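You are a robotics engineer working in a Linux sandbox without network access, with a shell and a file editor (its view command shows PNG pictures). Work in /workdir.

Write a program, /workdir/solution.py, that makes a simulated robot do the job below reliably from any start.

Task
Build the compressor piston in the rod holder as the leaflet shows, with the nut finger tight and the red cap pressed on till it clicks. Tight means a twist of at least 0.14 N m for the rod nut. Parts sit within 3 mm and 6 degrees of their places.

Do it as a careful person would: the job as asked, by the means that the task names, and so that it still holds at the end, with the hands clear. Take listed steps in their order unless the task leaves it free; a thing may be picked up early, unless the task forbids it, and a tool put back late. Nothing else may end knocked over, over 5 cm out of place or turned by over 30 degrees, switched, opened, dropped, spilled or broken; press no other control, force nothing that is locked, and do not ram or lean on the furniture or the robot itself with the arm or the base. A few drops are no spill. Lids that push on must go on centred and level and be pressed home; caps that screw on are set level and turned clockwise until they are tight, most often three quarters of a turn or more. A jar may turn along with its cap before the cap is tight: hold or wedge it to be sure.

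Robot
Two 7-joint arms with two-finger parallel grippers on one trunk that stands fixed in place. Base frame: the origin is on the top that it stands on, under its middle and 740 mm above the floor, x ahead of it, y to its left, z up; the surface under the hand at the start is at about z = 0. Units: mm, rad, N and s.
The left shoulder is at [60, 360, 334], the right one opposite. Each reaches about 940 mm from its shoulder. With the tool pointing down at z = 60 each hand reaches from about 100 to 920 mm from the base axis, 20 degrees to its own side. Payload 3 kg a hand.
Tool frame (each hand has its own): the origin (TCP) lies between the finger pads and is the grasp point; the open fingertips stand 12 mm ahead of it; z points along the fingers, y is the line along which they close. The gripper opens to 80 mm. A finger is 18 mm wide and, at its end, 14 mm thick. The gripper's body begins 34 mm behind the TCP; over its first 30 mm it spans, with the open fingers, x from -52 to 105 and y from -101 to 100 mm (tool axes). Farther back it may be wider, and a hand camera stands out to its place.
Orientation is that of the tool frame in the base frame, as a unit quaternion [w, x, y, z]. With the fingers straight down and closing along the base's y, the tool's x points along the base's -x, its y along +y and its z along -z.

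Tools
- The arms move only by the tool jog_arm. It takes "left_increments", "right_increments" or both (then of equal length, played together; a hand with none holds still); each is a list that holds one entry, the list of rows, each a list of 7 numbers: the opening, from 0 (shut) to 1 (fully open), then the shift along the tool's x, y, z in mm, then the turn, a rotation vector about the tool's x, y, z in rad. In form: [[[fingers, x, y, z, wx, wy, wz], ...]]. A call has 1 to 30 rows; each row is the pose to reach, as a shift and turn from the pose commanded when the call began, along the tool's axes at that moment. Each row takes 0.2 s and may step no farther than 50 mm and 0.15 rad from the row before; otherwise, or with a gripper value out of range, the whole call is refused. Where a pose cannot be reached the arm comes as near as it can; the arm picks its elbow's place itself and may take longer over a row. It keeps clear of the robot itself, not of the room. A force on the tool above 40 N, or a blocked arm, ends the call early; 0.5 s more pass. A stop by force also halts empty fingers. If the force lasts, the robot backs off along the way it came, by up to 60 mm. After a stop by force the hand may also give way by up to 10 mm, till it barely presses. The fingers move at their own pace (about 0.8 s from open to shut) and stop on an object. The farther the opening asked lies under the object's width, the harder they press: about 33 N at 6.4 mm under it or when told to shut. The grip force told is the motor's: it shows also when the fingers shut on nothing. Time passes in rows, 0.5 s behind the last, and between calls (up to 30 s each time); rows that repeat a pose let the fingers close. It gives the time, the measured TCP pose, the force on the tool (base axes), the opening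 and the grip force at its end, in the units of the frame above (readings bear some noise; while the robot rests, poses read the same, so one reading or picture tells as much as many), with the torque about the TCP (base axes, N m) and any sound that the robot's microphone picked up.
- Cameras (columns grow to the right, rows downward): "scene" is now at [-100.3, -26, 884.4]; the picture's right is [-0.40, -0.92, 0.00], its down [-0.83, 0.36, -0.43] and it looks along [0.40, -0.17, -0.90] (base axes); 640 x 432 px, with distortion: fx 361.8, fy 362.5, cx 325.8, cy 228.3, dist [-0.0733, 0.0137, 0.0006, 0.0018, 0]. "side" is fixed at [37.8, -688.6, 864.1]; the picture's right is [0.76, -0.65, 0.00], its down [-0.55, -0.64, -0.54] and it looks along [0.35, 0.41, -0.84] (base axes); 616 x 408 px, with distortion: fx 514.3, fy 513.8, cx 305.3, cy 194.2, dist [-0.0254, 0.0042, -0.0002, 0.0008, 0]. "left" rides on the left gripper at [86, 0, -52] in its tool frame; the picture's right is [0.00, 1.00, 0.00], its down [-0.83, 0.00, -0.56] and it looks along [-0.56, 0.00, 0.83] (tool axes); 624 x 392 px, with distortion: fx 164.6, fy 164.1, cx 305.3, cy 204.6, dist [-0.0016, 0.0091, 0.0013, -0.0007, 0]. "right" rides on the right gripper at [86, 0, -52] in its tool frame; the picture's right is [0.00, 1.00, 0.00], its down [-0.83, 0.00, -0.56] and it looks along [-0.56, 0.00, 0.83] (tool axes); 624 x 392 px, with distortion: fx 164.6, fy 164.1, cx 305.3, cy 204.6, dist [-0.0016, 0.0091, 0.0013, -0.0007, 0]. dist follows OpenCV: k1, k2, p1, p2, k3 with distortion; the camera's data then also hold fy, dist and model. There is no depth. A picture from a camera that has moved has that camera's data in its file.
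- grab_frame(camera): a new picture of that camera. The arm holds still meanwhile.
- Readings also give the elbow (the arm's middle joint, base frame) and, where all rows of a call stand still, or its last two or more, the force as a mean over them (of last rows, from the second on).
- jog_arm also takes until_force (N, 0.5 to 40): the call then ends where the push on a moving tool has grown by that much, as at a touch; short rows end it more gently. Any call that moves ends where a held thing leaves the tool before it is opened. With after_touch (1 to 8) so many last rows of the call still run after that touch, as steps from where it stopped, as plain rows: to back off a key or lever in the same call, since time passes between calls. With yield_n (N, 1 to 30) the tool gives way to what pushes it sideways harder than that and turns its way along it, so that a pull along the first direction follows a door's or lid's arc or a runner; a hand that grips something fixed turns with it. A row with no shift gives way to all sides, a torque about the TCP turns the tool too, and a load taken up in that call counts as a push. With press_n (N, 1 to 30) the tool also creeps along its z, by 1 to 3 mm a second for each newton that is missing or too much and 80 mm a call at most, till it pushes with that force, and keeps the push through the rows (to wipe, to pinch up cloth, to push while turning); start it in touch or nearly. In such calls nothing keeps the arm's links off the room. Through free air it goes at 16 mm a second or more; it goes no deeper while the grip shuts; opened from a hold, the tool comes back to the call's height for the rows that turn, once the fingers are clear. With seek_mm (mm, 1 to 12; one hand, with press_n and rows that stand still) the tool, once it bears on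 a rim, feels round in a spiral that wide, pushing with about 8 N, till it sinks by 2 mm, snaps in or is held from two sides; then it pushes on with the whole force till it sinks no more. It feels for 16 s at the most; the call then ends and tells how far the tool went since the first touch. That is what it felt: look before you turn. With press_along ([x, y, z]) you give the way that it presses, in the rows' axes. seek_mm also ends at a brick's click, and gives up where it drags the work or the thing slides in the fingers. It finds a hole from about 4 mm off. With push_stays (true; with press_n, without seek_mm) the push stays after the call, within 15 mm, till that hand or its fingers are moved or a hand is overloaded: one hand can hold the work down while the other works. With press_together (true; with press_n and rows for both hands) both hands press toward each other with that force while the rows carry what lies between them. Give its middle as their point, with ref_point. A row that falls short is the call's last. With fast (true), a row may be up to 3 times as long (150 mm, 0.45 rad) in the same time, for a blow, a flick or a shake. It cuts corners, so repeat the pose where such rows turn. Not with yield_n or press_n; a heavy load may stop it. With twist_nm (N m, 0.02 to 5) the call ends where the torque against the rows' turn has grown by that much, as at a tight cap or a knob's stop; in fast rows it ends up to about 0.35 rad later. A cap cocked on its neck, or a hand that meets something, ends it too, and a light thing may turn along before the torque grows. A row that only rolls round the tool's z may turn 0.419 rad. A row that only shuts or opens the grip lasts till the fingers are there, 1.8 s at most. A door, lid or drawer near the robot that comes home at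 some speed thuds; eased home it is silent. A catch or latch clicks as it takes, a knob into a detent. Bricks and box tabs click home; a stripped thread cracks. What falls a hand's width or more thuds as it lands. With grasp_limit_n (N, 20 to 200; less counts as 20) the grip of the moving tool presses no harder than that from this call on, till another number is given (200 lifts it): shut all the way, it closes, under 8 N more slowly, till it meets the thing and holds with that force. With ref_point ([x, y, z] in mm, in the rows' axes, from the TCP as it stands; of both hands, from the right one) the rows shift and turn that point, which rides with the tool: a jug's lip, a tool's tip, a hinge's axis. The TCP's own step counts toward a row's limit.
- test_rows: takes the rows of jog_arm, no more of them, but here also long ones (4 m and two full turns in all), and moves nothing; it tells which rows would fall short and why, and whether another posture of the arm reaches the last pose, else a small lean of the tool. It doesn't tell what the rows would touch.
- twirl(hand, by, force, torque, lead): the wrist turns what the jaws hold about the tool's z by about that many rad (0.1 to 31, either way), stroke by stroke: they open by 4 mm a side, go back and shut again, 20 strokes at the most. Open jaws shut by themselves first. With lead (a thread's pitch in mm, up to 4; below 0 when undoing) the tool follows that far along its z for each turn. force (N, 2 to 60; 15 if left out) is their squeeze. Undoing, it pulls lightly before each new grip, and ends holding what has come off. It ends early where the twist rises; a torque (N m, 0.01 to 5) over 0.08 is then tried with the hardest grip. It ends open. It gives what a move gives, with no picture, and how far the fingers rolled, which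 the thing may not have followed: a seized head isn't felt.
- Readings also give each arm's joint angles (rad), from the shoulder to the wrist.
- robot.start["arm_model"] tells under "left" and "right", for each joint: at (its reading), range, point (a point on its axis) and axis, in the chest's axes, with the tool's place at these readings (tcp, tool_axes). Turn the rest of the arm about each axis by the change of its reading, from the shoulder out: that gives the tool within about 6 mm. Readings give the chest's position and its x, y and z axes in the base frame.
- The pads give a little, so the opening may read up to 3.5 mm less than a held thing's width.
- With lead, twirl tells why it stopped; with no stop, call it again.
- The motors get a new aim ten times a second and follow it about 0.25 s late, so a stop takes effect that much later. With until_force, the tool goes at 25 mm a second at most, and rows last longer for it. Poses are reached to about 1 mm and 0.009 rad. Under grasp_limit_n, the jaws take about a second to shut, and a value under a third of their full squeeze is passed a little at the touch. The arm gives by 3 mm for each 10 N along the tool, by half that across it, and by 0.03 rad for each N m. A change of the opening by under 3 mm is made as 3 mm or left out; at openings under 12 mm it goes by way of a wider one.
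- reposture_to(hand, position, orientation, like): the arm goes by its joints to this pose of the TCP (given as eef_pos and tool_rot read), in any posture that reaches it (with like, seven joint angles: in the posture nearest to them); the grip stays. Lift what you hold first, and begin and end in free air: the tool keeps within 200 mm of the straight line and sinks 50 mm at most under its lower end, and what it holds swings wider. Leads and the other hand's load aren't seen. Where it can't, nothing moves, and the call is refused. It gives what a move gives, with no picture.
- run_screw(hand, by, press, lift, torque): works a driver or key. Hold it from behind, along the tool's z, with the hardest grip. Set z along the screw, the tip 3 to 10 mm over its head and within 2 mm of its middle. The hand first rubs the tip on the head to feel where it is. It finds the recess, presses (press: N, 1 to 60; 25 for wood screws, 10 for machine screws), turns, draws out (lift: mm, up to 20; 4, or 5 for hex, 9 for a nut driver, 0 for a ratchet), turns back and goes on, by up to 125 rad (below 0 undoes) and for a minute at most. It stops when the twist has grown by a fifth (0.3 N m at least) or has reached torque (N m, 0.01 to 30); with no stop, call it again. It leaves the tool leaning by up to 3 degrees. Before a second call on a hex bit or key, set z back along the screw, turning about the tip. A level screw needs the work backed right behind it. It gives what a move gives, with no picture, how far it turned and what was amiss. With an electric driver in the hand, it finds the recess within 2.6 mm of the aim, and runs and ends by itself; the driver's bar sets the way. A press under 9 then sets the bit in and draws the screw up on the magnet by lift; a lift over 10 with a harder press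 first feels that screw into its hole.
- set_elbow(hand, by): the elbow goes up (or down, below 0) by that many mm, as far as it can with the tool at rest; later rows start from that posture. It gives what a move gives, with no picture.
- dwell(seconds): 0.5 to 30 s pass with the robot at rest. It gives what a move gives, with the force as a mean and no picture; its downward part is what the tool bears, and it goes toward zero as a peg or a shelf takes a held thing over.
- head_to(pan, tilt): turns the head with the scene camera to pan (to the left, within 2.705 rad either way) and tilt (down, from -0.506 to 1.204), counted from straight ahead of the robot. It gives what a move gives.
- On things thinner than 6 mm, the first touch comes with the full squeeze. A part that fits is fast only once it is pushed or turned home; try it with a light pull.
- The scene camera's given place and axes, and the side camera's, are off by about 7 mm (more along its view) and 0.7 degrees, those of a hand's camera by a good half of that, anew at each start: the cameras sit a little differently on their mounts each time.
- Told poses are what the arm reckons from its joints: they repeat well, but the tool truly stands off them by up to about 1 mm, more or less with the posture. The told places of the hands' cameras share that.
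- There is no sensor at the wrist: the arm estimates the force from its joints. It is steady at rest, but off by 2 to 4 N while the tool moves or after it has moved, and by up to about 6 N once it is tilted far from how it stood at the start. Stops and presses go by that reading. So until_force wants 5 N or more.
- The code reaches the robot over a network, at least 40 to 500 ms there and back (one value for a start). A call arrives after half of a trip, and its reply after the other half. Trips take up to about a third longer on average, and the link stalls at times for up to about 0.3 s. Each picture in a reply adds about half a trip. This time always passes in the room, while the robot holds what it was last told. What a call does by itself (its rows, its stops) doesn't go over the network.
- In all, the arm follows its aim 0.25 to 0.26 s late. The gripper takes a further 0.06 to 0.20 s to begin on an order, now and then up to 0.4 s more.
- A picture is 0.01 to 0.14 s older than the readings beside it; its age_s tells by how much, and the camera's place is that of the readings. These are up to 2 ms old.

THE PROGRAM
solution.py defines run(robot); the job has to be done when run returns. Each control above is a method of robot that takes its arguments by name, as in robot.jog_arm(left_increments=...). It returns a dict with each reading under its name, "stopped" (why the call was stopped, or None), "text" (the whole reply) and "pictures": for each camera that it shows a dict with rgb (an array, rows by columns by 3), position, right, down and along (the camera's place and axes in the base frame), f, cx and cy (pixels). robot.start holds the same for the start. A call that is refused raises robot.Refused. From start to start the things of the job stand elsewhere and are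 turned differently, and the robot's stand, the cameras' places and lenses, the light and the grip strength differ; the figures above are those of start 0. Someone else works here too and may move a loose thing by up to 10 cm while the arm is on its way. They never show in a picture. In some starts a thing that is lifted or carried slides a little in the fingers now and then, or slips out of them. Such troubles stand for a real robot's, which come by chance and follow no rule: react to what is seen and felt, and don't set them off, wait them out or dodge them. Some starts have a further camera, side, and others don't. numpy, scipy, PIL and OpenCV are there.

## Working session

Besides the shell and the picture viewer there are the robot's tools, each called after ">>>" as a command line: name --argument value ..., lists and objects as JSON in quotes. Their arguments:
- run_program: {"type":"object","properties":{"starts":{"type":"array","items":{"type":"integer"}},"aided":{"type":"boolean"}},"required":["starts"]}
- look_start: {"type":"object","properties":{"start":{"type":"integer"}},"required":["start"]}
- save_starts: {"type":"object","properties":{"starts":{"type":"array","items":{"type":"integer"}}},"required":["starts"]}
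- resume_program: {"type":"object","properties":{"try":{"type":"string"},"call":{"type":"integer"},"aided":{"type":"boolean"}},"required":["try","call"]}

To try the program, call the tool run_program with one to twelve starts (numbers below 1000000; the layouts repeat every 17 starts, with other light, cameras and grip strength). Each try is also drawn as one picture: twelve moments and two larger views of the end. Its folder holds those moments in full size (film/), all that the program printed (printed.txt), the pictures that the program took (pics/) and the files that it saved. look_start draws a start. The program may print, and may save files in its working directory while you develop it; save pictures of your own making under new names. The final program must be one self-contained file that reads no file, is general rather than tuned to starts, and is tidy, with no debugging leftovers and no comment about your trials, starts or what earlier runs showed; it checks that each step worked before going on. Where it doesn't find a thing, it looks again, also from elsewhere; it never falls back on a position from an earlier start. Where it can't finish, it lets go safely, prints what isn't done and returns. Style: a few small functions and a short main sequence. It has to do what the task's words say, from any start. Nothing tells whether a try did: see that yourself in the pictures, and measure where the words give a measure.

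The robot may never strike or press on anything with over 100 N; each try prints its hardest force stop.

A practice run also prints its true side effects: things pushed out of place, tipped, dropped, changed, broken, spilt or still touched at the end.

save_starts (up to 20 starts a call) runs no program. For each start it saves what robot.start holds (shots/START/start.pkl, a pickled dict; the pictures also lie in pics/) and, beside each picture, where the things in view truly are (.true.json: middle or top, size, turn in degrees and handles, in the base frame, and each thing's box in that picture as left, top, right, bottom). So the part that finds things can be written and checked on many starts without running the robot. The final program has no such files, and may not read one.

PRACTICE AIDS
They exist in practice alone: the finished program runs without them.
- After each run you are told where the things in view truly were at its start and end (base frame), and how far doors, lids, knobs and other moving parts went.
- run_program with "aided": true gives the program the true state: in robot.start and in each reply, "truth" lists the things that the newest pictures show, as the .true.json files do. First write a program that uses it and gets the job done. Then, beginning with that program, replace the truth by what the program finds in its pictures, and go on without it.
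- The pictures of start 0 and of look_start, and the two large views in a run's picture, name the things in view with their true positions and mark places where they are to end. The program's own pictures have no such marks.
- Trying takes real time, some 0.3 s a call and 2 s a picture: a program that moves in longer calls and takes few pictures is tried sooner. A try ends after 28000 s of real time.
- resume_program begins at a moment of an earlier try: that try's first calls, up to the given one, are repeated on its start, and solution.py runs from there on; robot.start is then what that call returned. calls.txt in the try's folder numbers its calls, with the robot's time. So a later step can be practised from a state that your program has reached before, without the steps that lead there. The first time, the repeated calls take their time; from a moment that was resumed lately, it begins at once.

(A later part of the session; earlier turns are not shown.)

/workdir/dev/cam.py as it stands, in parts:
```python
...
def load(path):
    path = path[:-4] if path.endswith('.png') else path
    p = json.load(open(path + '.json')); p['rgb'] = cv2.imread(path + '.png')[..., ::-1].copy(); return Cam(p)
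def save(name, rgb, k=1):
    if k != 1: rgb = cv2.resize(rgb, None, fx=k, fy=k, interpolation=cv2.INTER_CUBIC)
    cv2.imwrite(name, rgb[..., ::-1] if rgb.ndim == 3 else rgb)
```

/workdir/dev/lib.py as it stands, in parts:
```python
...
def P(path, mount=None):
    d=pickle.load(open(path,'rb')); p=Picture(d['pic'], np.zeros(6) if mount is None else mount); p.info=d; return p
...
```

```bash
cd /workdir; sed -n '/STEP dowel/,$p' runs/027_start61/log.txt | cut -c1-330 | head -50
```

```text
STEP dowel pin -17 145
314 jog_arm l build_in/deliver/pick/reach_for/approach/go t 566.6 p [489.0, 279.4, 77.5] w 20.0 F [0.0, -0.4, -1.6] q [0.21, 0.22, -0.02, 2.6, 0.0, 0.32, -1.12]  
315 PIC build_in/deliver/pick/spot/look
  spot dowel pin [491.57, 275.2, 10.0, -1.73, 0.0] 0.58 0.46
316 jog_arm l build_in/deliver/pick/go t 568.1 p [490.4, 279.1, 77.6] w 20.0 F [-1.2, -1.4, -0.6] q [0.2, 0.23, -0.01, 2.6, 0.02, 0.32, -1.14]  
317 jog_arm l build_in/deliver/pick/go t 570.7 p [490.0, 278.6, 35.3] w 20.0 F [-0.5, -1.5, 1.3] q [0.19, 0.36, -0.0, 2.57, 0.02, 0.21, -1.14] {'until_force': 10} 
318 PIC build_in/deliver/pick/spot/look
  spot dowel pin [491.41, 275.11, 10.0, -1.73, 0.0] 0.5 0.18
319 jog_arm l build_in/deliver/pick/go t 572.1 p [490.0, 278.6, 35.3] w 20.0 F [-0.5, -1.3, 1.4] q [0.19, 0.36, -0.0, 2.57, 0.02, 0.21, -1.14]  
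320 jog_arm l build_in/deliver/pick/grip t 573.6 p [490.1, 278.8, 35.4] w 4.8 F [-0.1, -0.8, -0.2] q [0.2, 0.36, -0.01, 2.57, 0.01, 0.22, -1.13]  
  width 4.8
321 jog_arm l build_in/deliver/pick/go t 575.5 p [490.1, 278.2, 77.6] w 4.8 F [-1.1, -1.9, -1.2] q [0.2, 0.23, -0.01, 2.6, 0.0, 0.32, -1.12]  
322 jog_arm l build_in/deliver/place/approach/leave/go t 577.6 p [490.0, 277.8, 255.4] w 4.8 F [-0.3, -0.9, -1.7] q [0.2, -0.22, -0.01, 2.53, -0.0, 0.83, -1.12]  
324 jog_arm l build_in/deliver/place/approach/go t 580.1 p [352.5, 206.0, 229.6] w 4.8 F [0.5, -0.3, -0.3] q [0.42, -0.53, 0.07, 2.88, 0.05, 0.79, -1.38]  
325 PIC build_in/deliver/place/aim/look
  goal [0.42, 0.58, 0.0, -0.01, 0.0] 0.43
326 jog_arm l build_in/deliver/place/lower/go t 582.4 p [362.5, 240.5, 233.4] w 4.8 F [0.5, -2.0, 0.1] q [0.37, -0.56, 0.01, 2.89, 0.0, 0.81, -1.45]  
327 jog_arm l build_in/deliver/place/lower/touch_down t 586.4 p [362.7, 240.7, 170.2] w 4.8 F [-1.5, -0.1, 1.2] q [0.37, -0.37, 0.0, 2.95, 0.0, 0.56, -1.45] {'until_force': 8} 
  lower [0.0, 0.0, 0.0] [0.58, -0.14, -0.3] stopped in row 15 (left hand): the force on the tool changed by as much as was asked; the commanded pose now lies on the row's line, as far along as the tool got
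328 jog_arm l build_in/deliver/place/let_go/grip t 587.5 p [362.7, 240.8, 170.2] w 19.8 F [-1.3, -0.1, -0.7] q [0.37, -0.37, 0.0, 2.95, 0.0, 0.56, -1.45]  
329 jog_arm l build_in/deliver/place/let_go/leave/rise/go t 588.9 p [362.4, 240.6, 255.2] w 19.8 F [0.2, -0.6, -1.0] q [0.38, -0.61, 0.0, 2.86, -0.0, 0.89, -1.44]  
331 jog_arm l build_in/is_seated/approach/go t 590.7 p [362.5, 240.6, 255.1] w 0.0 F [0.3, -0.6, -1.0] q [0.38, -0.61, 0.0, 2.86, -0.0, 0.89, -1.44]  
332 jog_arm l build_in/is_seated/touch_down t 595.1 p [362.4, 240.6, 178.5] w 0.0 F [-0.6, -0.9, 0.6] q [0.38, -0.4, -0.0, 2.94, -0.01, 0.6, -1.45] {'until_force': 8} 
  pat 1.1 stopped in row 18 (left hand): the force on the tool changed by as much as was asked; the commanded pose now lies on the row's line, as far along as the tool got 
333 jog_arm l build_in/is_seated/leave/rise/go t 596.4 p [361.6, 241.0, 255.2] w 0.0 F [0.4, -0.9, -1.0] q [0.39, -0.61, -0.01, 2.86, -0.0, 0.89, -1.45]  
STEP dowel pin 17 145
335 jog_arm l build_in/deliver/pick/reach_for/approach/go t 600.8 p [494.9, 308.6, 76.6] w 20.0 F [-0.8, -1.0, -1.4] q [0.26, 0.23, -0.12, 2.59, 0.09, 0.32, -1.52]  
336 PIC build_in/deliver/pick/spot/look
  spot dowel pin [496.49, 304.33, 10.0, -1.73, 0.0] 0.55 0.97
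337 jog_arm l build_in/deliver/pick/go t 602.3 p [496.3, 307.6, 77.5] w 20.0 F [-0.6, -0.3, -0.6] q [0.26, 0.23, -0.12, 2.59, 0.09, 0.33, -1.51]  
338 jog_arm l build_in/deliver/pick/go t 604.9 p [496.4, 307.6, 35.0] w 20.0 F [0.1, -1.5, -0.1] q [0.22, 0.37, -0.07, 2.56, 0.13, 0.22, -1.55] {'until_force': 10} 
339 PIC build_in/deliver/pick/spot/look
  spot dowel pin [496.29, 304.39, 10.0, -1.72, 0.0] 0.48 0.21
340 jog_arm l build_in/deliver/pick/go t 606.3 p [496.3, 307.6, 35.0] w 20.0 F [0.1, -1.5, -0.3] q [0.22, 0.37, -0.07, 2.56, 0.13, 0.22, -1.55]  
341 jog_arm l build_in/deliver/pick/grip t 607.5 p [496.3, 307.6, 35.0] w 5.1 F [0.2, -1.4, 0.1] q [0.22, 0.37, -0.07, 2.56, 0.13, 0.22, -1.55]  
  width 5.1
342 jog_arm l build_in/deliver/pick/go t 609.3 p [495.9, 307.8, 77.5] w 5.1 F [-0.2, -1.1, -0.2] q [0.24, 0.23, -0.11, 2.59, 0.08, 0.32, -1.52]  
343 jog_arm l build_in/deliver/place/approach/leave/go t 611.8 p [494.0, 309.1, 354.7] w 5.1 F [-0.4, -0.7, -0.8] q [0.24, -0.36, -0.12, 2.39, -0.04, 1.1, -1.42]  
345 jog_arm l build_in/deliver/place/approach/go t 615.8 p [419.5, 258.4, 355.0] w 5.1 F [0.5, 0.3, -1.5] q [0.0, -0.58, 0.25, 2.56, 0.15, 1.15, 0.38]  
346 jog_arm l build_in/deliver/place/approach/go t 619.7 p [361.0, 235.1, 230.5] w 5.1 F [0.2, -1.6, -0.7] q [-0.18, -0.66, 0.64, 2.87, 0.5, 0.88, 1.58]  
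347 PIC build_in/deliver/place/aim/look
  goal [0.14, -1.14, 0.0, 0.05, 0.0] 0.38
348 jog_arm l build_in/deliver/place/lower/go t 621.7 p [361.0, 197.7, 233.6] w 5.1 F [0.3, 0.7, -0.9] q [-0.16, -0.62, 0.72, 2.82, 0.51, 0.89, 1.68]  
349 jog_arm l build_in/deliver/place/lower/touch_down t 624.8 p [362.4, 198.6, 182.3] w 5.1 F [0.8, -0.8, 0.5] q [-0.2, -0.46, 0.8, 2.87, 0.53, 0.68, 1.69] {'until_force': 8} 
  lower [0.0, 0.0, 0.0] [0.65, 0.34, 11.8] stopped in row 11 (left hand): the force on the tool changed by as much as was asked; the commanded pose now lies on the row's line, as far along as the tool got
350 jog_arm l build_in/deliver/place/lower/go t 626.0 p [362.8, 198.0, 184.9] w 5.1 F [-0.8, 0.3, -0.8] q [-0.2, -0.47, 0.79, 2.86, 0.53, 0.69, 1.68]  
351 jog_arm l build_in/deliver/place/lower/touch_down t 627.2 p [363.1, 198.1, 181.7] w 5.1 F [0.1, -0.6, -0.2] q [-0.2, -0.45, 0.79, 2.86, 0.52, 0.68, 1.68] {'until_force': 8} 
  lower [1.8, 0.0, 0.0] [-0.45, -0.16, 11.2] stopped in row 3 (left hand): the force on the tool changed by as much as was asked; the commanded pose now lies on the row's line, as far along as the tool got
352 jog_arm l build_in/deliver/place/lower/go t 628.5 p [363.1, 200.0, 184.6] w 5.1 F [-0.7, -1.0, -1.3] q [-0.2, -0.47, 0.78, 2.86, 0.52, 0.69, 1.67]  
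353 jog_arm l build_in/deliver/place/lower/touch_down t 629.8 p [362.9, 199.8, 181.5] w 5.1 F [-0.4, -0.8, -0.9] q [-0.2, -0.45, 0.79, 2.87, 0.52, 0.68, 1.68] {'until_force': 8} 
```

```bash
cd /workdir; dev/lg 027_start60 "STEP rod" | head -70; echo; dev/lg 027_start61 "STEP dowel pin 17" | head -60; cat dev/tr.py
```

```text
STEP rod 0 10
  spot rod [519.93, 475.06, 10.0, -1.84, 0.0] 0.48 0.95
  spot rod [520.12, 475.15, 10.0, -1.84, 0.0] 0.52 0.22
  width 11.6
  held [-0.88, -0.25, -2.59, 0.0, 0.02] 0.2
  lower [0.0, 0.0, 0.0] [-0.4, 0.57, 54.3] F
  lower [1.8, 0.0, 0.0] [1.0, -0.33, 54.8] F
  lower [0.9, 1.56, 0.0] [-0.1, -0.09, 54.6] F
  lower [-0.9, 1.56, 0.0] [-0.1, -0.39, 54.6] F
  lower [-1.8, 0.0, 0.0] [0.5, -0.03, 54.4] F
  lower [-0.9, -1.56, 0.0] [-0.4, -0.07, 54.4] F
  lower [0.9, -1.56, 0.0] [0.3, -0.27, 54.7] F
  lower [0.0, 0.0, 0.05] [-0.3, 0.47, 54.7] F
  lower [0.0, 0.0, -0.05] [-0.2, 0.07, 54.2] F
  lower [0.0, 0.0, 0.1] [-0.0, -0.13, 54.5] F
  lower [0.0, 0.0, -0.1] [-0.0, -0.03, 54.6] F
  lower [0.0, 0.0, 0.15] [-0.2, -0.23, 54.6] F
  lower [0.0, 0.0, -0.15] [0.2, -0.03, 54.5] F
  lower [0.0, 0.0, 0.2] [-0.0, 0.37, 54.6] F
  lower [0.0, 0.0, -0.2] [-0.1, 0.47, 54.5] F
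  lower [0.0, 0.0, 0.25] [-0.0, -0.83, 54.4] F
  lower [0.0, 0.0, -0.25] [-0.4, -0.03, 54.3] F
  lower [0.0, 0.0, 0.3] [0.5, 0.07, 18.1] F
  lower [0.0, 0.0, -0.3] [-0.0, -0.03, 14.8] F
  lower [0.0, 0.0, 0.35] [-0.2, 0.07, 15.6] F
  lower [0.0, 0.0, -0.35] [0.3, 0.37, 5.0] F
  pat -8.7 None 
  spot rod [519.71, 475.05, 10.0, -1.83, 0.0] 0.39 0.43
  spot rod [519.9, 475.15, 10.0, -1.83, 0.0] 0.36 0.22
  width 0.0
TROUBLE it is not between the fingers
  pat -8.6 None 
  spot rod [519.9, 475.07, 10.0, -1.84, 0.0] 0.36 0.08
  spot rod [520.02, 475.2, 10.0, -1.83, 0.0] 0.33 0.17
  width 0.0
TROUBLE it is not between the fingers
  pat -9.6 None 
  spot rod [519.71, 475.05, 10.0, -1.83, 0.0] 0.38 0.35
  spot rod [519.73, 475.32, 10.0, -1.83, 0.0] 0.36 0.28
  width 0.0
TROUBLE it is not between the fingers
  pat -8.7 None 
  spot rod [519.64, 475.22, 10.0, -1.83, 0.0] 0.39 0.14
  spot rod [519.72, 475.1, 10.0, -1.83, 0.0] 0.37 0.14
  width 0.0
TROUBLE it is not between the fingers
  pat -9.4 None 
  spot rod [519.98, 474.94, 10.0, -1.84, 0.0] 0.37 0.31
  spot rod [519.98, 474.91, 10.0, -1.83, 0.0] 0.33 0.04
  width 0.0
TROUBLE it is not between the fingers
  pat -8.6 None 
  spot rod [519.8, 475.28, 10.0, -1.83, 0.0] 0.38 0.42
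  spot rod [519.64, 475.3, 10.0, -1.83, 0.0] 0.35 0.16
  width 0.0
TROUBLE it is not between the fingers
  pat -9.0 None 
  spot rod [519.5, 475.12, 10.0, -1.83, 0.0] 0.39 0.23
  spot rod [519.98, 475.12, 10.0, -1.83, 0.0] 0.36 0.48
  width 0.0
TROUBLE it is not between the fingers
  pat -9.1 None 
  spot rod [519.74, 474.96, 10.0, -1.83, 0.0] 0.33 0.29
  spot rod [519.76, 475.0, 10.0, -1.83, 0.0] 0.33 0.04
  width 0.0
TROUBLE it is not between the fingers
  pat -8.7 None 
  spot rod [519.72, 475.01, 10.0, -1.83, 0.0] 0.39 0.04
  spot rod [519.67, 475.09, 10.0, -1.83, 0.0] 0.36 0.1
  width 0.0

STEP dowel pin 17 145
  spot dowel pin [496.49, 304.33, 10.0, -1.73, 0.0] 0.55 0.97
  spot dowel pin [496.29, 304.39, 10.0, -1.72, 0.0] 0.48 0.21
  width 5.1
  goal [0.14, -1.14, 0.0, 0.05, 0.0] 0.38
  lower [0.0, 0.0, 0.0] [0.65, 0.34, 11.8] F
  lower [1.8, 0.0, 0.0] [-0.45, -0.16, 11.2] F
  lower [0.9, 1.56, 0.0] [0.25, -0.02, 11.0] F
  lower [-0.9, 1.56, 0.0] [0.75, -0.22, 10.0] F
  lower [-1.8, 0.0, 0.0] [0.05, -0.36, 10.0] F
  lower [-0.9, -1.56, 0.0] [0.45, 0.4, 9.1] F
  lower [0.9, -1.56, 0.0] [0.15, -0.3, 8.1] F
  lower [3.4, 0.0, 0.0] [0.35, -0.26, 8.0] F
  lower [2.94, 1.7, 0.0] [0.1, 0.34, 7.5] F
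  lower [1.7, 2.94, 0.0] [0.15, -0.61, 7.3] F
  lower [0.0, 3.4, 0.0] [-0.15, 0.74, 7.5] F
  lower [-1.7, 2.94, 0.0] [0.65, -0.01, 7.0] F
  lower [-2.94, 1.7, 0.0] [0.89, -0.26, 6.7] F
  lower [-3.4, 0.0, 0.0] [0.05, -0.36, 6.4] F
  lower [-2.94, -1.7, 0.0] [-0.11, 0.04, 6.3] F
  lower [-1.7, -2.94, 0.0] [-0.15, -0.72, 0.4] F
  pat -7.8 None thud
  spot dowel pin [491.38, 274.54, 10.0, -1.72, 0.0] 0.61 0.39
  spot dowel pin [491.39, 274.65, 10.0, -1.73, 0.0] 0.53 0.11
  width 0.0
TROUBLE it is not between the fingers
  pat -8.0 None thud
  spot dowel pin [496.0, 304.5, 10.0, -1.72, 0.0] 0.59 0.21
  spot dowel pin [496.06, 304.39, 10.0, -1.73, 0.0] 0.51 0.13
  width 0.0
TROUBLE it is not between the fingers
  pat -7.7 F
  spot dowel pin [491.55, 274.59, 10.0, -1.72, 0.0] 0.61 0.19
  spot dowel pin [491.47, 274.59, 10.0, -1.72, 0.0] 0.51 0.07
  width 0.0
TROUBLE it is not between the fingers
  pat -7.7 None thud
  spot dowel pin [495.96, 304.53, 10.0, -1.72, 0.0] 0.58 0.32
  spot dowel pin [495.99, 304.53, 10.0, -1.73, 0.0] 0.49 0.03
  width 0.0
TROUBLE it is not between the fingers
  pat -7.7 None thud
  spot dowel pin [491.42, 274.75, 10.0, -1.72, 0.0] 0.6 0.15
  spot dowel pin [491.48, 274.62, 10.0, -1.72, 0.0] 0.51 0.14
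  width 0.0
TROUBLE it is not between the fingers
  pat -7.7 None thud
  spot dowel pin [496.04, 304.72, 10.0, -1.72, 0.0] 0.59 0.45
  spot dowel pin [496.14, 304.51, 10.0, -1.73, 0.0] 0.49 0.24
  width 0.0
TROUBLE it is not between the fingers
  pat -7.8 None thud
  spot dowel pin [491.28, 274.6, 10.0, -1.72, 0.0] 0.6 0.36
  spot dowel pin [491.48, 274.57, 10.0, -1.73, 0.0] 0.52 0.21
  width 0.0
TROUBLE it is not between the fingers
  pat -7.9 None thud
  spot dowel pin [495.92, 304.61, 10.0, -1.72, 0.0] 0.59 0.44
  spot dowel pin [496.18, 304.56, 10.0, -1.72, 0.0] 0.49 0.27
  width 0.0
"""tr.py RUN NAME [first last]: truth of a thing in each picture, beside the tool pose"""
from lib import *
import sys
d=glob.glob('/workdir/runs/'+sys.argv[1]+'*')[0]; lo,hi=(int(sys.argv[3]),int(sys.argv[4])) if len(sys.argv)>3 else (0,9999)
for f in sorted(glob.glob(d+'/p[0-9]*.pkl')):
    n=int(f.split('/p')[-1][:-4])
    if lo<=n<=hi:
        i=pickle.load(open(f,'rb')); R=i['R']; yaw=np.degrees(np.arctan2(-R[0,1],R[1,1]))
        print(n,i['who'][-22:],i['p'],round(yaw,1),'w',i['w'],[(t['centre'],t['yaw'],t['tilt']) for t in i['truth'] if sys.argv[2] in t['name']])
```

View /workdir/runs/027_start60/film.png

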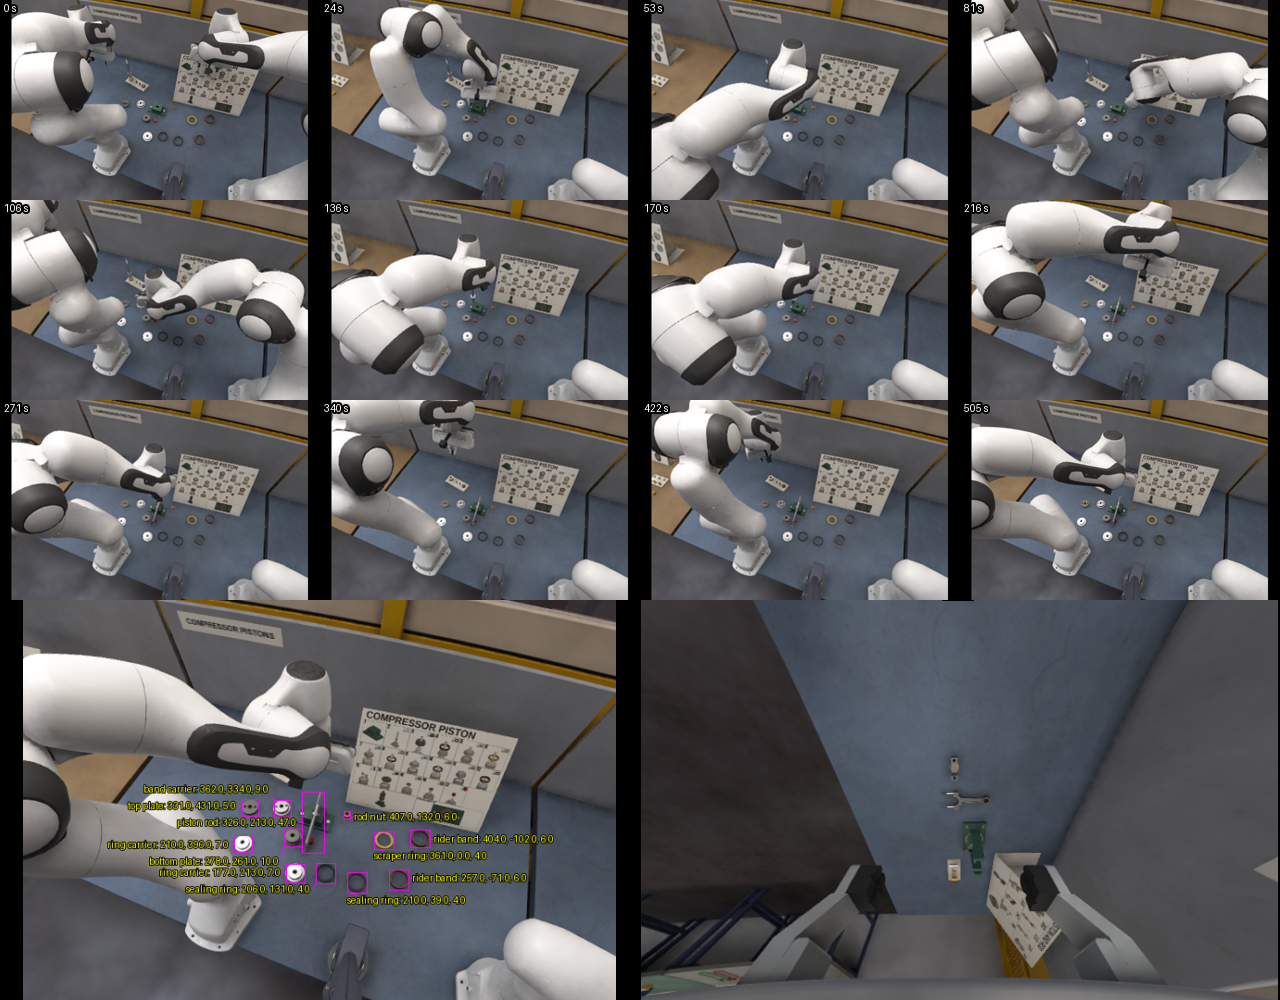

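```bash
cd /workdir; dev/py dev/tr.py 027_start60 "piston rod" 60 130; dev/py dev/tr.py 027_start61 "dowel" 330 400; cat dev/lib.py; cat > dev/shw.py <<'E'
"""shw.py RUN n n n: pictures of a run side by side"""
from lib import *
import sys
d=glob.glob('/workdir/runs/'+sys.argv[1]+'*')[0]
ims=[pickle.load(open(d+'/p%03d.pkl'%int(n),'rb'))['pic']['rgb'] for n in sys.argv[2:]]
import numpy as np
from PIL import Image
rows=[np.hstack(ims[k:k+2]+[np.zeros_like(ims[0])]*(2-len(ims[k:k+2]))) for k in range(0,len(ims),2)]
Image.fromarray(np.vstack(rows)).save('/workdir/v/shw.png')
E
dev/py dev/shw.py 027_start60 69 76
```

```text
66 deliver/pick/spot/look [521.8 477.2 208.5] 45.2 w 44.1 [([520.0, 476.0, 103.0], -105.0, 0)]
69 deliver/pick/spot/look [520.4 475.7 166.4] 45.2 w 44.1 [([520.0, 476.0, 103.0], -105.0, 0)]
76 deliver/place/aim/look [378.2 249.2 223.5] 60.3 w 11.2 [([378.0, 251.0, 137.0], -84.0, 1)]
127 aim/overview/view/look [363.7 505.7 351.6] -0.2 w 0.0 [([326.0, 213.0, 47.0], -73.0, 117)]
130 aim/overview/view/look [363.5 295.9 351.9] -0.1 w 0.0 [([326.0, 213.0, 47.0], -73.0, 117)]
336 deliver/pick/spot/look [494.9 308.6  76.6] -89.7 w 20.0 [([496.0, 304.0, 21.0], -99.0, 0), ([361.0, 237.0, 156.0], -129.0, 0)]
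339 deliver/pick/spot/look [496.4 307.6  35. ] -90.2 w 20.0 [([496.0, 304.0, 21.0], -99.0, 0), ([361.0, 237.0, 156.0], -129.0, 0)]
347 deliver/place/aim/look [361.  235.1 230.5] 89.2 w 5.1 [([361.0, 238.0, 216.0], 81.0, 1), ([361.0, 237.0, 156.0], -129.0, 0)]
388 aim/overview/view/look [363.  502.7 350.3] 0.0 w 0.0 [([384.0, -129.0, 3.0], -174.0, 90), ([360.0, 237.0, 156.0], -129.0, 0)]
391 aim/overview/view/look [362.7 293.1 350.9] 0.1 w 0.0 [([384.0, -129.0, 3.0], -174.0, 90), ([360.0, 237.0, 156.0], -129.0, 0)]
394 aim/overview/view/look [363.4  82.1 352. ] 0.1 w 0.0 [([384.0, -129.0, 3.0], -174.0, 90), ([360.0, 237.0, 156.0], -129.0, 0)]
397 deliver/pick/spot/look [490.1 278.2  77.1] -75.0 w 20.0 [([384.0, -129.0, 3.0], -174.0, 90), ([360.0, 237.0, 156.0], -129.0, 0)]
400 deliver/pick/spot/look [490.5 278.3  35.3] -75.0 w 20.0 [([384.0, -129.0, 3.0], -174.0, 90), ([360.0, 237.0, 156.0], -129.0, 0)]
import pickle, glob, time
for _f in ('s1_geom','s2_vision','s3_motion'): exec(compile(open(f'/workdir/dev/{_f}.py').read(),_f,'exec'))
from cam import save
from lp import hcat, vcat
np.set_printoptions(precision=2,suppress=True,linewidth=200)
def P(path, mount=None):
    d=pickle.load(open(path,'rb')); p=Picture(d['pic'], np.zeros(6) if mount is None else mount); p.info=d; return p
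def overlay(p, items, k=4, pad=12, box=None):
    """items: (shape, where)"""
    px=[p.project(placed(p.edges_of(sh,w),w)) for sh,w in items]; a=np.concatenate(px).ravel()
    x0,x1,y0,y1=box or (max(0,int(a.real.min())-pad),min(624,int(a.real.max())+pad),max(0,int(a.imag.min())-pad),min(392,int(a.imag.max())+pad))
    im=cv2.resize(p.data['rgb'][y0:y1,x0:x1],None,fx=k,fy=k,interpolation=cv2.INTER_CUBIC)
    for (sh,w),e in zip(items,px):
        st=p.match(placed(p.edges_of(sh,w),w),0)[3]
        for z,s in zip(e.mean(1),st):
            if abs(z)<2000: cv2.circle(im,(int(((z.real-x0+.5)*k-.5)*8),int(((z.imag-y0+.5)*k-.5)*8)),9,(0,255,0) if s>0.4 else (255,0,0),-1,cv2.LINE_AA,3)
    return im[::-1,::-1].copy()
import re
def runlog(d):
    L=open(d+'/log.txt').read(); m=np.array(eval(re.search(r'^mount (\[.*\])',L,re.M).group(1)))/[1,1,1,1e3,1e3,1e3] if '\nmount' in L else np.array(eval(re.search(r'^holder .* (\[.*\])',L,re.M).group(1)))
    return L,m
def tool_pose(p):
    R=p.info['R']; yaw=np.arctan2(-R[0,1],R[1,1]); return np.r_[p.info['p'],yaw,np.arctan2(-R[:2,2]@heading(yaw),-R[2,2])]
```

View /workdir/v/shw.png

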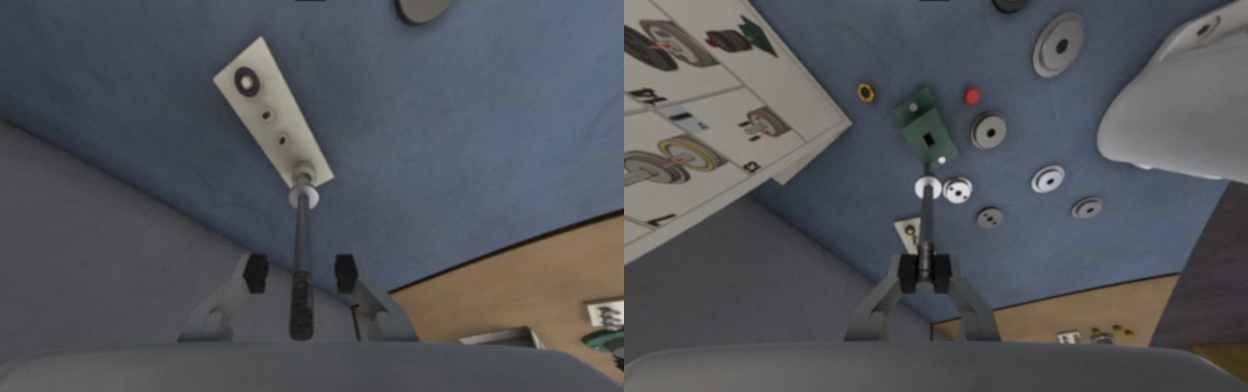

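```bash
cd /workdir; dev/py dev/tr.py 027_start61 "band carrier" 300 400;  dev/py dev/tr.py 027_start61 "piston rod" 320 350; grep -E "^holder|^mount" runs/027_start61/log.txt; grep -hE "^  (goal|lower|pat)|^STEP" runs/02[5-7]*/log.txt | grep -A8 "STEP dowel" | grep -vE "top plate|washer" | sed 's/stopped in.*//' | cut -c1-80 | head -120; for r in 025_start60 026_start60; do dev/py dev/tr.py $r "piston rod" 60 80; done
```

```text
304 deliver/place/aim/look [428.9 201.7 221.5] -14.9 w 55.0 [([360.0, 220.0, 149.0], -90.0, 0)]
315 deliver/pick/spot/look [489.  279.4  77.5] -75.0 w 20.0 [([360.0, 220.0, 149.0], -90.0, 0)]
318 deliver/pick/spot/look [490.  278.6  35.3] -75.0 w 20.0 [([360.0, 220.0, 149.0], -90.0, 0)]
325 deliver/place/aim/look [352.5 206.  229.6] -104.5 w 4.8 [([360.0, 220.0, 149.0], -90.0, 0)]
336 deliver/pick/spot/look [494.9 308.6  76.6] -89.7 w 20.0 [([360.0, 220.0, 149.0], -91.0, 0)]
339 deliver/pick/spot/look [496.4 307.6  35. ] -90.2 w 20.0 [([360.0, 220.0, 149.0], -91.0, 0)]
347 deliver/place/aim/look [361.  235.1 230.5] 89.2 w 5.1 [([360.0, 220.0, 149.0], -91.0, 0)]
388 aim/overview/view/look [363.  502.7 350.3] 0.0 w 0.0 [([360.0, 220.0, 149.0], -91.0, 0)]
391 aim/overview/view/look [362.7 293.1 350.9] 0.1 w 0.0 [([360.0, 220.0, 149.0], -91.0, 0)]
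394 aim/overview/view/look [363.4  82.1 352. ] 0.1 w 0.0 [([360.0, 220.0, 149.0], -91.0, 0)]
397 deliver/pick/spot/look [490.1 278.2  77.1] -75.0 w 20.0 [([360.0, 220.0, 149.0], -91.0, 0)]
400 deliver/pick/spot/look [490.5 278.3  35.3] -75.0 w 20.0 [([360.0, 220.0, 149.0], -91.0, 0)]
325 deliver/place/aim/look [352.5 206.  229.6] -104.5 w 4.8 [([360.0, 220.0, 103.0], -90.0, 0)]
336 deliver/pick/spot/look [494.9 308.6  76.6] -89.7 w 20.0 [([360.0, 220.0, 103.0], -90.0, 0)]
339 deliver/pick/spot/look [496.4 307.6  35. ] -90.2 w 20.0 [([360.0, 220.0, 103.0], -90.0, 0)]
347 deliver/place/aim/look [361.  235.1 230.5] 89.2 w 5.1 [([360.0, 220.0, 103.0], -90.0, 0)]
holder [360.68, 219.87, 0.0, -1.57, 0.0] 0.47
mount [2.49, 1.73, -1.45, -3.21, 6.92, 0.63]
holder [360.64, 220.16, 0.0, -1.58, 0.0] 0.47
mount [-0.79, -0.01, 2.79, -8.28, 3.6, -0.57]
STEP dowel pin -17 145
  goal [359.65, 220.12, 0.0, -1.55, 0.0] 0.4
  lower [0.56, -0.21, -2.9] 
STEP dowel pin 17 145
  goal [359.85, 218.75, 0.0, -1.53, 0.0] 0.38
  lower [1.0, 0.3, 11.02] 
  lower [-0.9, 2.1, -1.08] 
  goal [358.49, 218.61, 0.0, -1.57, 0.0] 0.45
  lower [-0.03, -0.06, 0.58] 
  goal [357.72, 219.63, 0.0, -1.57, 0.0] 0.35
--
STEP dowel pin -17 145
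  goal [359.29, -178.63, 0.0, -1.58, 0.0] 0.44
  lower [0.65, 0.08, 15.79] 
  lower [3.05, 1.38, 4.19] 
  lower [0.75, 1.08, 4.09] 
  goal [359.2, -178.42, 0.0, -1.62, 0.0] 0.44
  lower [0.81, 0.26, 8.31] 
  lower [-0.89, -0.04, 8.11] 
  lower [1.51, 0.36, 7.71] 
--
STEP dowel pin -17 145
  goal [359.78, 221.79, 0.0, -1.53, 0.0] 0.45
  lower [-0.18, -0.22, 10.07] 
  lower [2.92, -2.22, -1.63] 
STEP dowel pin 17 145
  goal [360.17, 219.18, 0.0, -1.48, 0.0] 0.42
  lower [-0.04, -0.26, -2.02] 
  goal [360.59, 221.08, 0.0, -1.56, 0.0] 0.51
  lower [0.37, -0.39, 1.31] 
  goal [358.86, 221.26, 0.0, -1.56, 0.0] 0.38
  lower [0.37, 0.08, -1.15] 
--
STEP dowel pin -17 145
  goal [360.66, 221.36, 0.0, -1.56, 0.0] 0.45
  lower [0.68, -0.17, -2.0] 
STEP dowel pin 17 145
  goal [359.56, 221.35, 0.0, -1.56, 0.0] 0.38
  lower [0.66, -0.16, -1.58] 
  goal [359.22, 221.32, 0.0, -1.57, 0.0] 0.46
  lower [0.56, -0.52, 1.14] 
  goal [358.99, 221.26, 0.0, -1.57, 0.0] 0.36
  lower [0.18, 0.01, 2.24] 
--
STEP dowel pin -17 145
  goal [-0.15, 1.79, 0.0, -0.07, 0.0] 0.46
  lower [0.0, 0.0, 0.0] [0.02, -0.07, 0.1] 
  pat 0.9 
STEP dowel pin 17 145
  goal [0.49, -0.41, 0.0, -0.11, 0.0] 0.42
  lower [0.0, 0.0, 0.0] [0.65, 0.21, 0.2] 
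  pat 1.1 
  goal [-0.94, -0.55, 0.0, -0.08, 0.0] 0.5
  lower [0.0, 0.0, 0.0] [0.52, 0.29, 0.66] 
  pat 0.74 
--
STEP dowel pin -17 145
  goal [0.42, 0.58, 0.0, -0.01, 0.0] 0.43
  lower [0.0, 0.0, 0.0] [0.58, -0.14, -0.3] 
  pat 1.1 
STEP dowel pin 17 145
  goal [0.14, -1.14, 0.0, 0.05, 0.0] 0.38
  lower [0.0, 0.0, 0.0] [0.65, 0.34, 11.8] 
  lower [1.8, 0.0, 0.0] [-0.45, -0.16, 11.2] 
  lower [0.9, 1.56, 0.0] [0.25, -0.02, 11.0] 
  lower [-0.9, 1.56, 0.0] [0.75, -0.22, 10.0] 
  lower [-1.8, 0.0, 0.0] [0.05, -0.36, 10.0] 
  lower [-0.9, -1.56, 0.0] [0.45, 0.4, 9.1] 
  lower [0.9, -1.56, 0.0] [0.15, -0.3, 8.1] 
--
STEP dowel pin -17 145
  goal [-0.05, 0.18, 0.0, -0.01, 0.0] 0.39
  lower [0.0, 0.0, 0.0] [1.15, 0.5, 0.0] 
  pat 1.0 
STEP dowel pin 17 145
  goal [0.52, -1.13, 0.0, -0.03, 0.0] 0.4
  lower [0.0, 0.0, 0.0] [0.82, -0.31, 12.2] 
  lower [1.8, 0.0, 0.0] [0.02, -0.11, 12.5] 
  lower [0.9, 1.56, 0.0] [0.32, 0.53, 0.2] 
  pat 0.9 
  goal [-0.84, -0.7, 0.0, -0.03, 0.0] 0.43
  lower [0.0, 0.0, 0.0] [0.35, 0.78, -0.14] 
61 place/aim/look [385.4 244.9 217.7] 46.1 w 11.6 [([387.0, 247.0, 154.0], -79.0, 0)]
70 place/aim/look [384.9 244.6 217.8] 45.6 w 11.6 [([387.0, 246.0, 154.0], -79.0, 1)]
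79 place/aim/look [384.9 244.2 217.7] 45.4 w 11.6 [([387.0, 245.0, 154.0], -78.0, 1)]
63 aim/overview/view/look [362.8 506.3 351.7] 0.2 w 65.5 [([360.0, 220.0, 103.0], -90.0, 0)]
66 aim/overview/view/look [362.8 296.2 351.3] 0.2 w 65.5 [([360.0, 220.0, 103.0], -90.0, 0)]
69 aim/overview/view/look [362.6  85.9 351.6] -0.4 w 65.5 [([360.0, 220.0, 103.0], -90.0, 0)]
75 aim/overview/view/look [442.5 365.8 351.6] 0.0 w 65.5 [([360.0, 220.0, 103.0], -90.0, 0)]
78 aim/overview/view/look [443.5 156.  351.5] 0.1 w 65.5 [([360.0, 220.0, 103.0], -90.0, 0)]
```

```bash
cd /workdir; cat > dev/t1.py <<'E'
from lib import *
d='/workdir/runs/027_start61'
ims=[]
for n in (325,347):
    p=P(d+'/p%03d.pkl'%n)
    im=cv2.resize(p.data['rgb'][150:310,225:385],None,fx=4,fy=4,interpolation=cv2.INTER_CUBIC)[::-1,::-1]
    ims.append(im)
    print(p.info['truth'][0])
from PIL import Image
Image.fromarray(np.hstack(ims)).save('/workdir/v/t1.png')
E
dev/py dev/t1.py
```

```text
{'name': 'piston rod', 'centre': [360.0, 220.0, 103.0], 'size': [30.0, 30.0, 185.0], 'yaw': -90.0, 'tilt': 0, 'foot_top_z': [10.0, 195.0]}
{'name': 'piston rod', 'centre': [360.0, 220.0, 103.0], 'size': [30.0, 30.0, 185.0], 'yaw': -90.0, 'tilt': 0, 'foot_top_z': [10.0, 195.0]}
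```

View /workdir/v/t1.png

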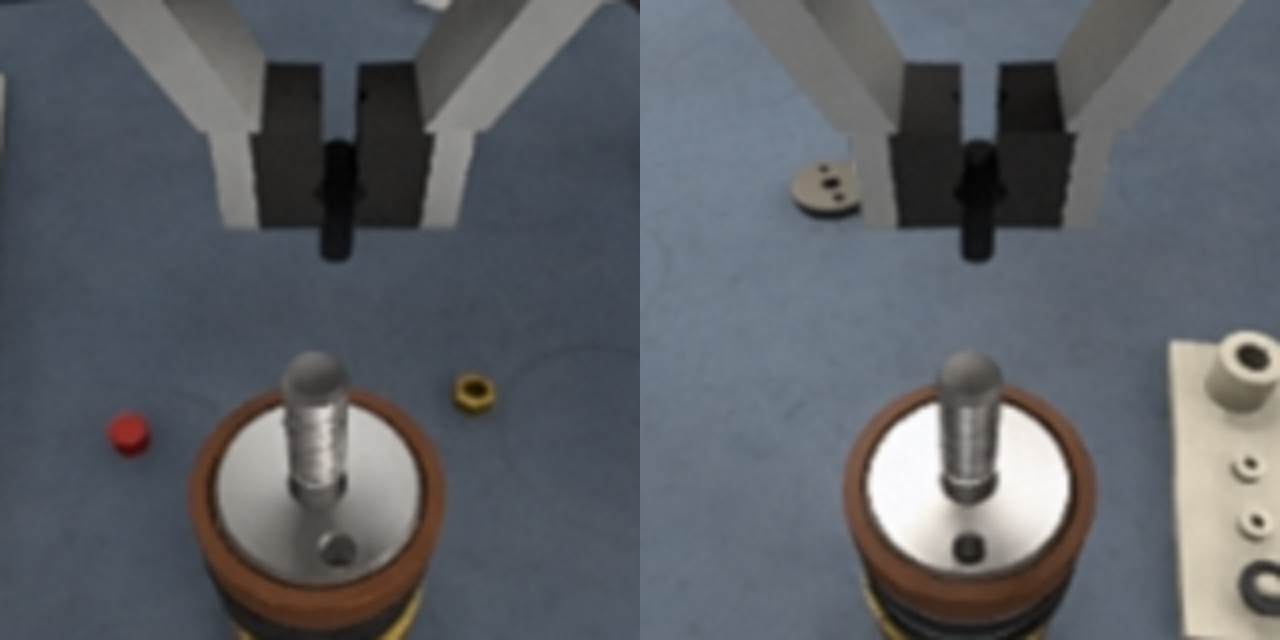

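```bash
cd /workdir; grep -l "seek" runs/*/calls.txt runs/*/log.txt dev/old/* 2>/dev/null | head; grep -h "seek" runs/*/log.txt 2>/dev/null | cut -c1-500 | head -20; ls dev dev/old; sed -n '346,350p' runs/027_start61/calls.txt | cut -c1-200
```

```text
runs/009_start0/log.txt
runs/011_start0/log.txt
runs/012_start0/log.txt
runs/013_start0/log.txt
runs/023_start52/log.txt
runs/024_start51/log.txt
runs/024_start54/log.txt
runs/025_start55/log.txt
runs/025_start56/log.txt
runs/025_start58/log.txt
41 jog_arm r t 120.2 p [361.5, -179.7, 212.5] w 5.0 32.8 F [-1.0, 1.7, 2.7] T [-0.19, -0.06, -0.07] q [-0.18, -0.17, 0.96, 2.54, -0.39, 1.24, -0.61] {'press_n': 6, 'seek_mm': 4, 'press_along': [-0.66, -0.0, 0.75]} the right tool went since the first touch: [1.2, -1.4, 0.0] | stops so far: 1, the hardest at 40 N
65 jog_arm r t 154.6 p [366.5, -179.0, 209.8] w 0.0 16.9 F [0.6, 2.7, 1.9] T [-0.04, -0.04, -0.09] q [0.05, -0.1, 0.72, 2.52, -0.46, 1.26, -0.55] {'press_n': 6, 'seek_mm': 4, 'press_along': [-0.66, 0.0, 0.75]} the right tool went since the first touch: [4.7, -0.3, -5.4] | heard: thud | stops so far: 1, the hardest at 40 N | stopped in row 3 (right hand): it sank and bears again, or is held from two sides; the commanded pose is now the measured one
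18 jog_arm r t 263.1 p [358.7, -179.8, 163.5] w 41.0 32.9 F [0.5, 2.7, -1.3] T [-0.18, 0.16, 0.07] q [-0.7, 0.58, 1.4, 2.37, -0.67, 1.55, 0.17] {'press_n': 6, 'seek_mm': 4, 'press_along': [-0.66, 0.0, 0.75]} the right tool went since the first touch: [-2.3, 2.1, -53.1] | stops so far: 1, the hardest at 40 N
44 jog_arm r t 300.3 p [358.7, -178.7, 148.4] w 55.0 33.5 F [1.9, 2.0, -0.3] T [-0.18, -0.04, 0.11] q [-0.22, 0.21, 0.89, 2.42, -0.39, 1.31, -0.08] {'press_n': 6, 'seek_mm': 4, 'press_along': [-0.66, -0.0, 0.76]} the right tool went since the first touch: [-4.4, -0.1, -1.1] | stops so far: 1, the hardest at 40 N | stopped in row 3 (right hand): it sank and bears again, or is held from two sides; the commanded pose is now the measured one
18 jog_arm r t 439.7 p [361.4, -177.8, 209.9] w 0.0 22.7 F [0.5, 1.5, 3.5] T [-0.23, 0.08, -0.2] q [1.62, -0.12, -0.83, 2.51, -0.57, 1.34, -0.43] {'press_n': 6, 'seek_mm': 4, 'press_along': [-0.66, -0.0, 0.76]} the right tool went since the first touch: [1.1, -0.1, 0.0] | stops so far: 4, the hardest at 55 N
21 jog_arm r t 457.9 p [362.5, -178.1, 209.9] w 0.0 22.2 F [-0.9, 3.2, 3.5] T [-0.29, -0.06, 0.14] q [1.56, -0.12, -0.77, 2.52, -0.57, 1.33, -0.45] {'press_n': 6, 'seek_mm': 4, 'press_along': [-0.66, -0.0, 0.76]} the right tool went since the first touch: [1.0, -0.3, -0.1] | stops so far: 4, the hardest at 55 N
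21 jog_arm r t 449.2 p [356.5, -181.9, 176.3] w 52.8 32.7 F [10.6, 8.2, 1.7] T [-0.2, -0.29, -0.12] q [-0.78, 0.87, 1.62, 2.47, -1.05, 1.78, 0.04] {'press_n': 6, 'seek_mm': 4, 'press_along': [-0.66, -0.0, 0.75]} the right tool went since the first touch: [-3.9, -3.5, -0.1] | stops so far: 4, the hardest at 55 N
302 jog_arm l place/lower/feel t 456.9 p [362.2, 244.8, 182.6] w 4.5 F [-1.6, 2.1, 6.1] q [0.36, -0.42, 0.01, 2.94, -0.0, 0.62, -1.23] {'press_n': 6, 'seek_mm': 4, 'press_along': [-0.01, -0.0, 1.0]} the left tool went since the first touch: [0.0, -0.8, -0.1]
304 jog_arm l place/lower/feel t 475.0 p [361.9, 245.2, 182.2] w 4.8 F [-2.1, 1.8, 8.2] q [0.36, -0.41, 0.0, 2.94, -0.0, 0.62, -1.22] {'press_n': 6, 'seek_mm': 4, 'press_along': [-0.0, -0.01, 1.0]} the left tool went since the first touch: [-0.1, -0.4, -0.7]
306 jog_arm l place/lower/feel t 492.9 p [363.1, 241.5, 182.4] w 4.8 F [0.0, 3.7, 9.5] q [0.37, -0.41, 0.01, 2.94, -0.01, 0.61, -1.2] {'press_n': 6, 'seek_mm': 4, 'press_along': [-0.01, 0.0, 1.0]} the left tool went since the first touch: [0.5, -4.5, 0.3]
328 jog_arm l place/lower/feel t 538.9 p [360.7, 244.3, 181.1] w 4.8 F [-3.8, -1.2, 8.0] q [0.39, -0.42, -0.02, 2.95, -0.01, 0.6, -1.2] {'press_n': 6, 'seek_mm': 4, 'press_along': [0.0, -0.0, 1.0]} the left tool went since the first touch: [-0.7, 3.1, -0.8]
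330 jog_arm l place/lower/feel t 555.6 p [361.0, 249.1, 175.9] w 4.8 F [-2.2, 0.9, 1.3] q [0.38, -0.41, -0.04, 2.96, -0.02, 0.58, -1.22] {'press_n': 6, 'seek_mm': 4, 'press_along': [0.0, -0.0, 1.0]} the left tool went since the first touch: [0.1, 4.5, -5.9]
332 jog_arm l place/lower/feel t 573.7 p [363.0, 249.7, 175.4] w 4.8 F [-4.4, 1.8, 5.8] q [0.38, -0.4, -0.04, 2.96, -0.02, 0.57, -1.22] {'press_n': 6, 'seek_mm': 4, 'press_along': [0.01, -0.0, 1.0]} the left tool went since the first touch: [1.9, 0.5, -0.5]
344 jog_arm r place/lower/feel t 496.4 p [360.6, -159.2, 170.8] w 4.8 F [0.4, -2.0, 0.7] q [-0.13, -0.34, 0.8, 2.82, 0.43, 0.61, 1.87] {'press_n': 6, 'seek_mm': 4, 'press_along': [-0.01, -0.0, 1.0]} the right tool went since the first touch: [-1.7, 0.4, -12.1]
389 jog_arm r place/lower/feel t 571.5 p [359.0, -182.0, 179.7] w 22.4 F [2.1, -1.7, 1.8] q [0.07, -0.36, 0.53, 2.86, 0.31, 0.62, -0.7] {'press_n': 6, 'seek_mm': 4, 'press_along': [-0.01, -0.0, 1.0]} the right tool went since the first touch: [-2.1, -2.0, 0.1]
391 jog_arm r place/lower/feel t 589.6 p [357.5, -179.8, 179.7] w 22.4 F [4.8, -5.4, 4.4] q [0.08, -0.36, 0.53, 2.87, 0.3, 0.62, -0.65] {'press_n': 6, 'seek_mm': 4, 'press_along': [0.0, 0.0, 1.0]} the right tool went since the first touch: [-1.5, 2.3, -0.2]
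393 jog_arm r place/lower/feel t 607.9 p [356.2, -183.2, 180.1] w 22.7 F [11.9, 0.8, 3.7] q [0.1, -0.37, 0.5, 2.88, 0.31, 0.61, -0.65] {'press_n': 6, 'seek_mm': 4, 'press_along': [-0.0, -0.0, 1.0]} the right tool went since the first touch: [-1.2, -3.0, 0.0]
321 jog_arm l place/lower/feel t 551.3 p [361.6, 199.5, 170.3] w 4.8 F [0.0, -0.4, 2.5] q [-0.4, -0.52, 1.03, 2.85, 0.7, 0.71, 1.58] {'press_n': 6, 'seek_mm': 4, 'press_along': [0.01, 0.0, 1.0]} the left tool went since the first touch: [-0.3, 2.1, -11.9]
278 jog_arm l place/lower/feel t 462.5 p [359.8, 200.0, 169.4] w 5.0 F [-0.4, -1.4, -0.5] q [-0.39, -0.52, 1.03, 2.86, 0.68, 0.7, 1.61] {'press_n': 6, 'seek_mm': 3, 'press_along': [0.03, 0.0, 1.0]} the left tool went since the first touch: [-1.9, 3.2, -12.1]
282 jog_arm r place/lower/feel t 428.6 p [363.0, -157.1, 170.3] w 4.6 F [-1.4, -0.6, 6.6] q [-0.01, -0.3, 0.66, 2.83, 0.38, 0.57, 1.89] {'press_n': 6, 'seek_mm': 3, 'press_along': [-0.02, 0.0, 1.0]} the right tool went since the first touch: [2.4, 1.1, -0.3]
dev:
base.py
cam.py
dims.py
ds.py
e1.py
e2.py
e2lib.py
e3.py
e3lib.py
fake.py
kin.py
lg
lib.py
log.py
lp.py
mk
old
plan.py
py
s1_geom.py
s2_vision.py
s3_motion.py
s4_job.py
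shim.py
shw.py
surv.py
t1.py
tr.py
truths.py
why.py
x1.py
x2.py

dev/old:
s1_geom.py
s2_vision.py
s3_motion.py
s4_job.py
346 619.7 s jog_arm
347 619.9 s grab_frame
348 621.7 s jog_arm
349 624.8 s jog_arm
350 626.0 s jog_arm
```

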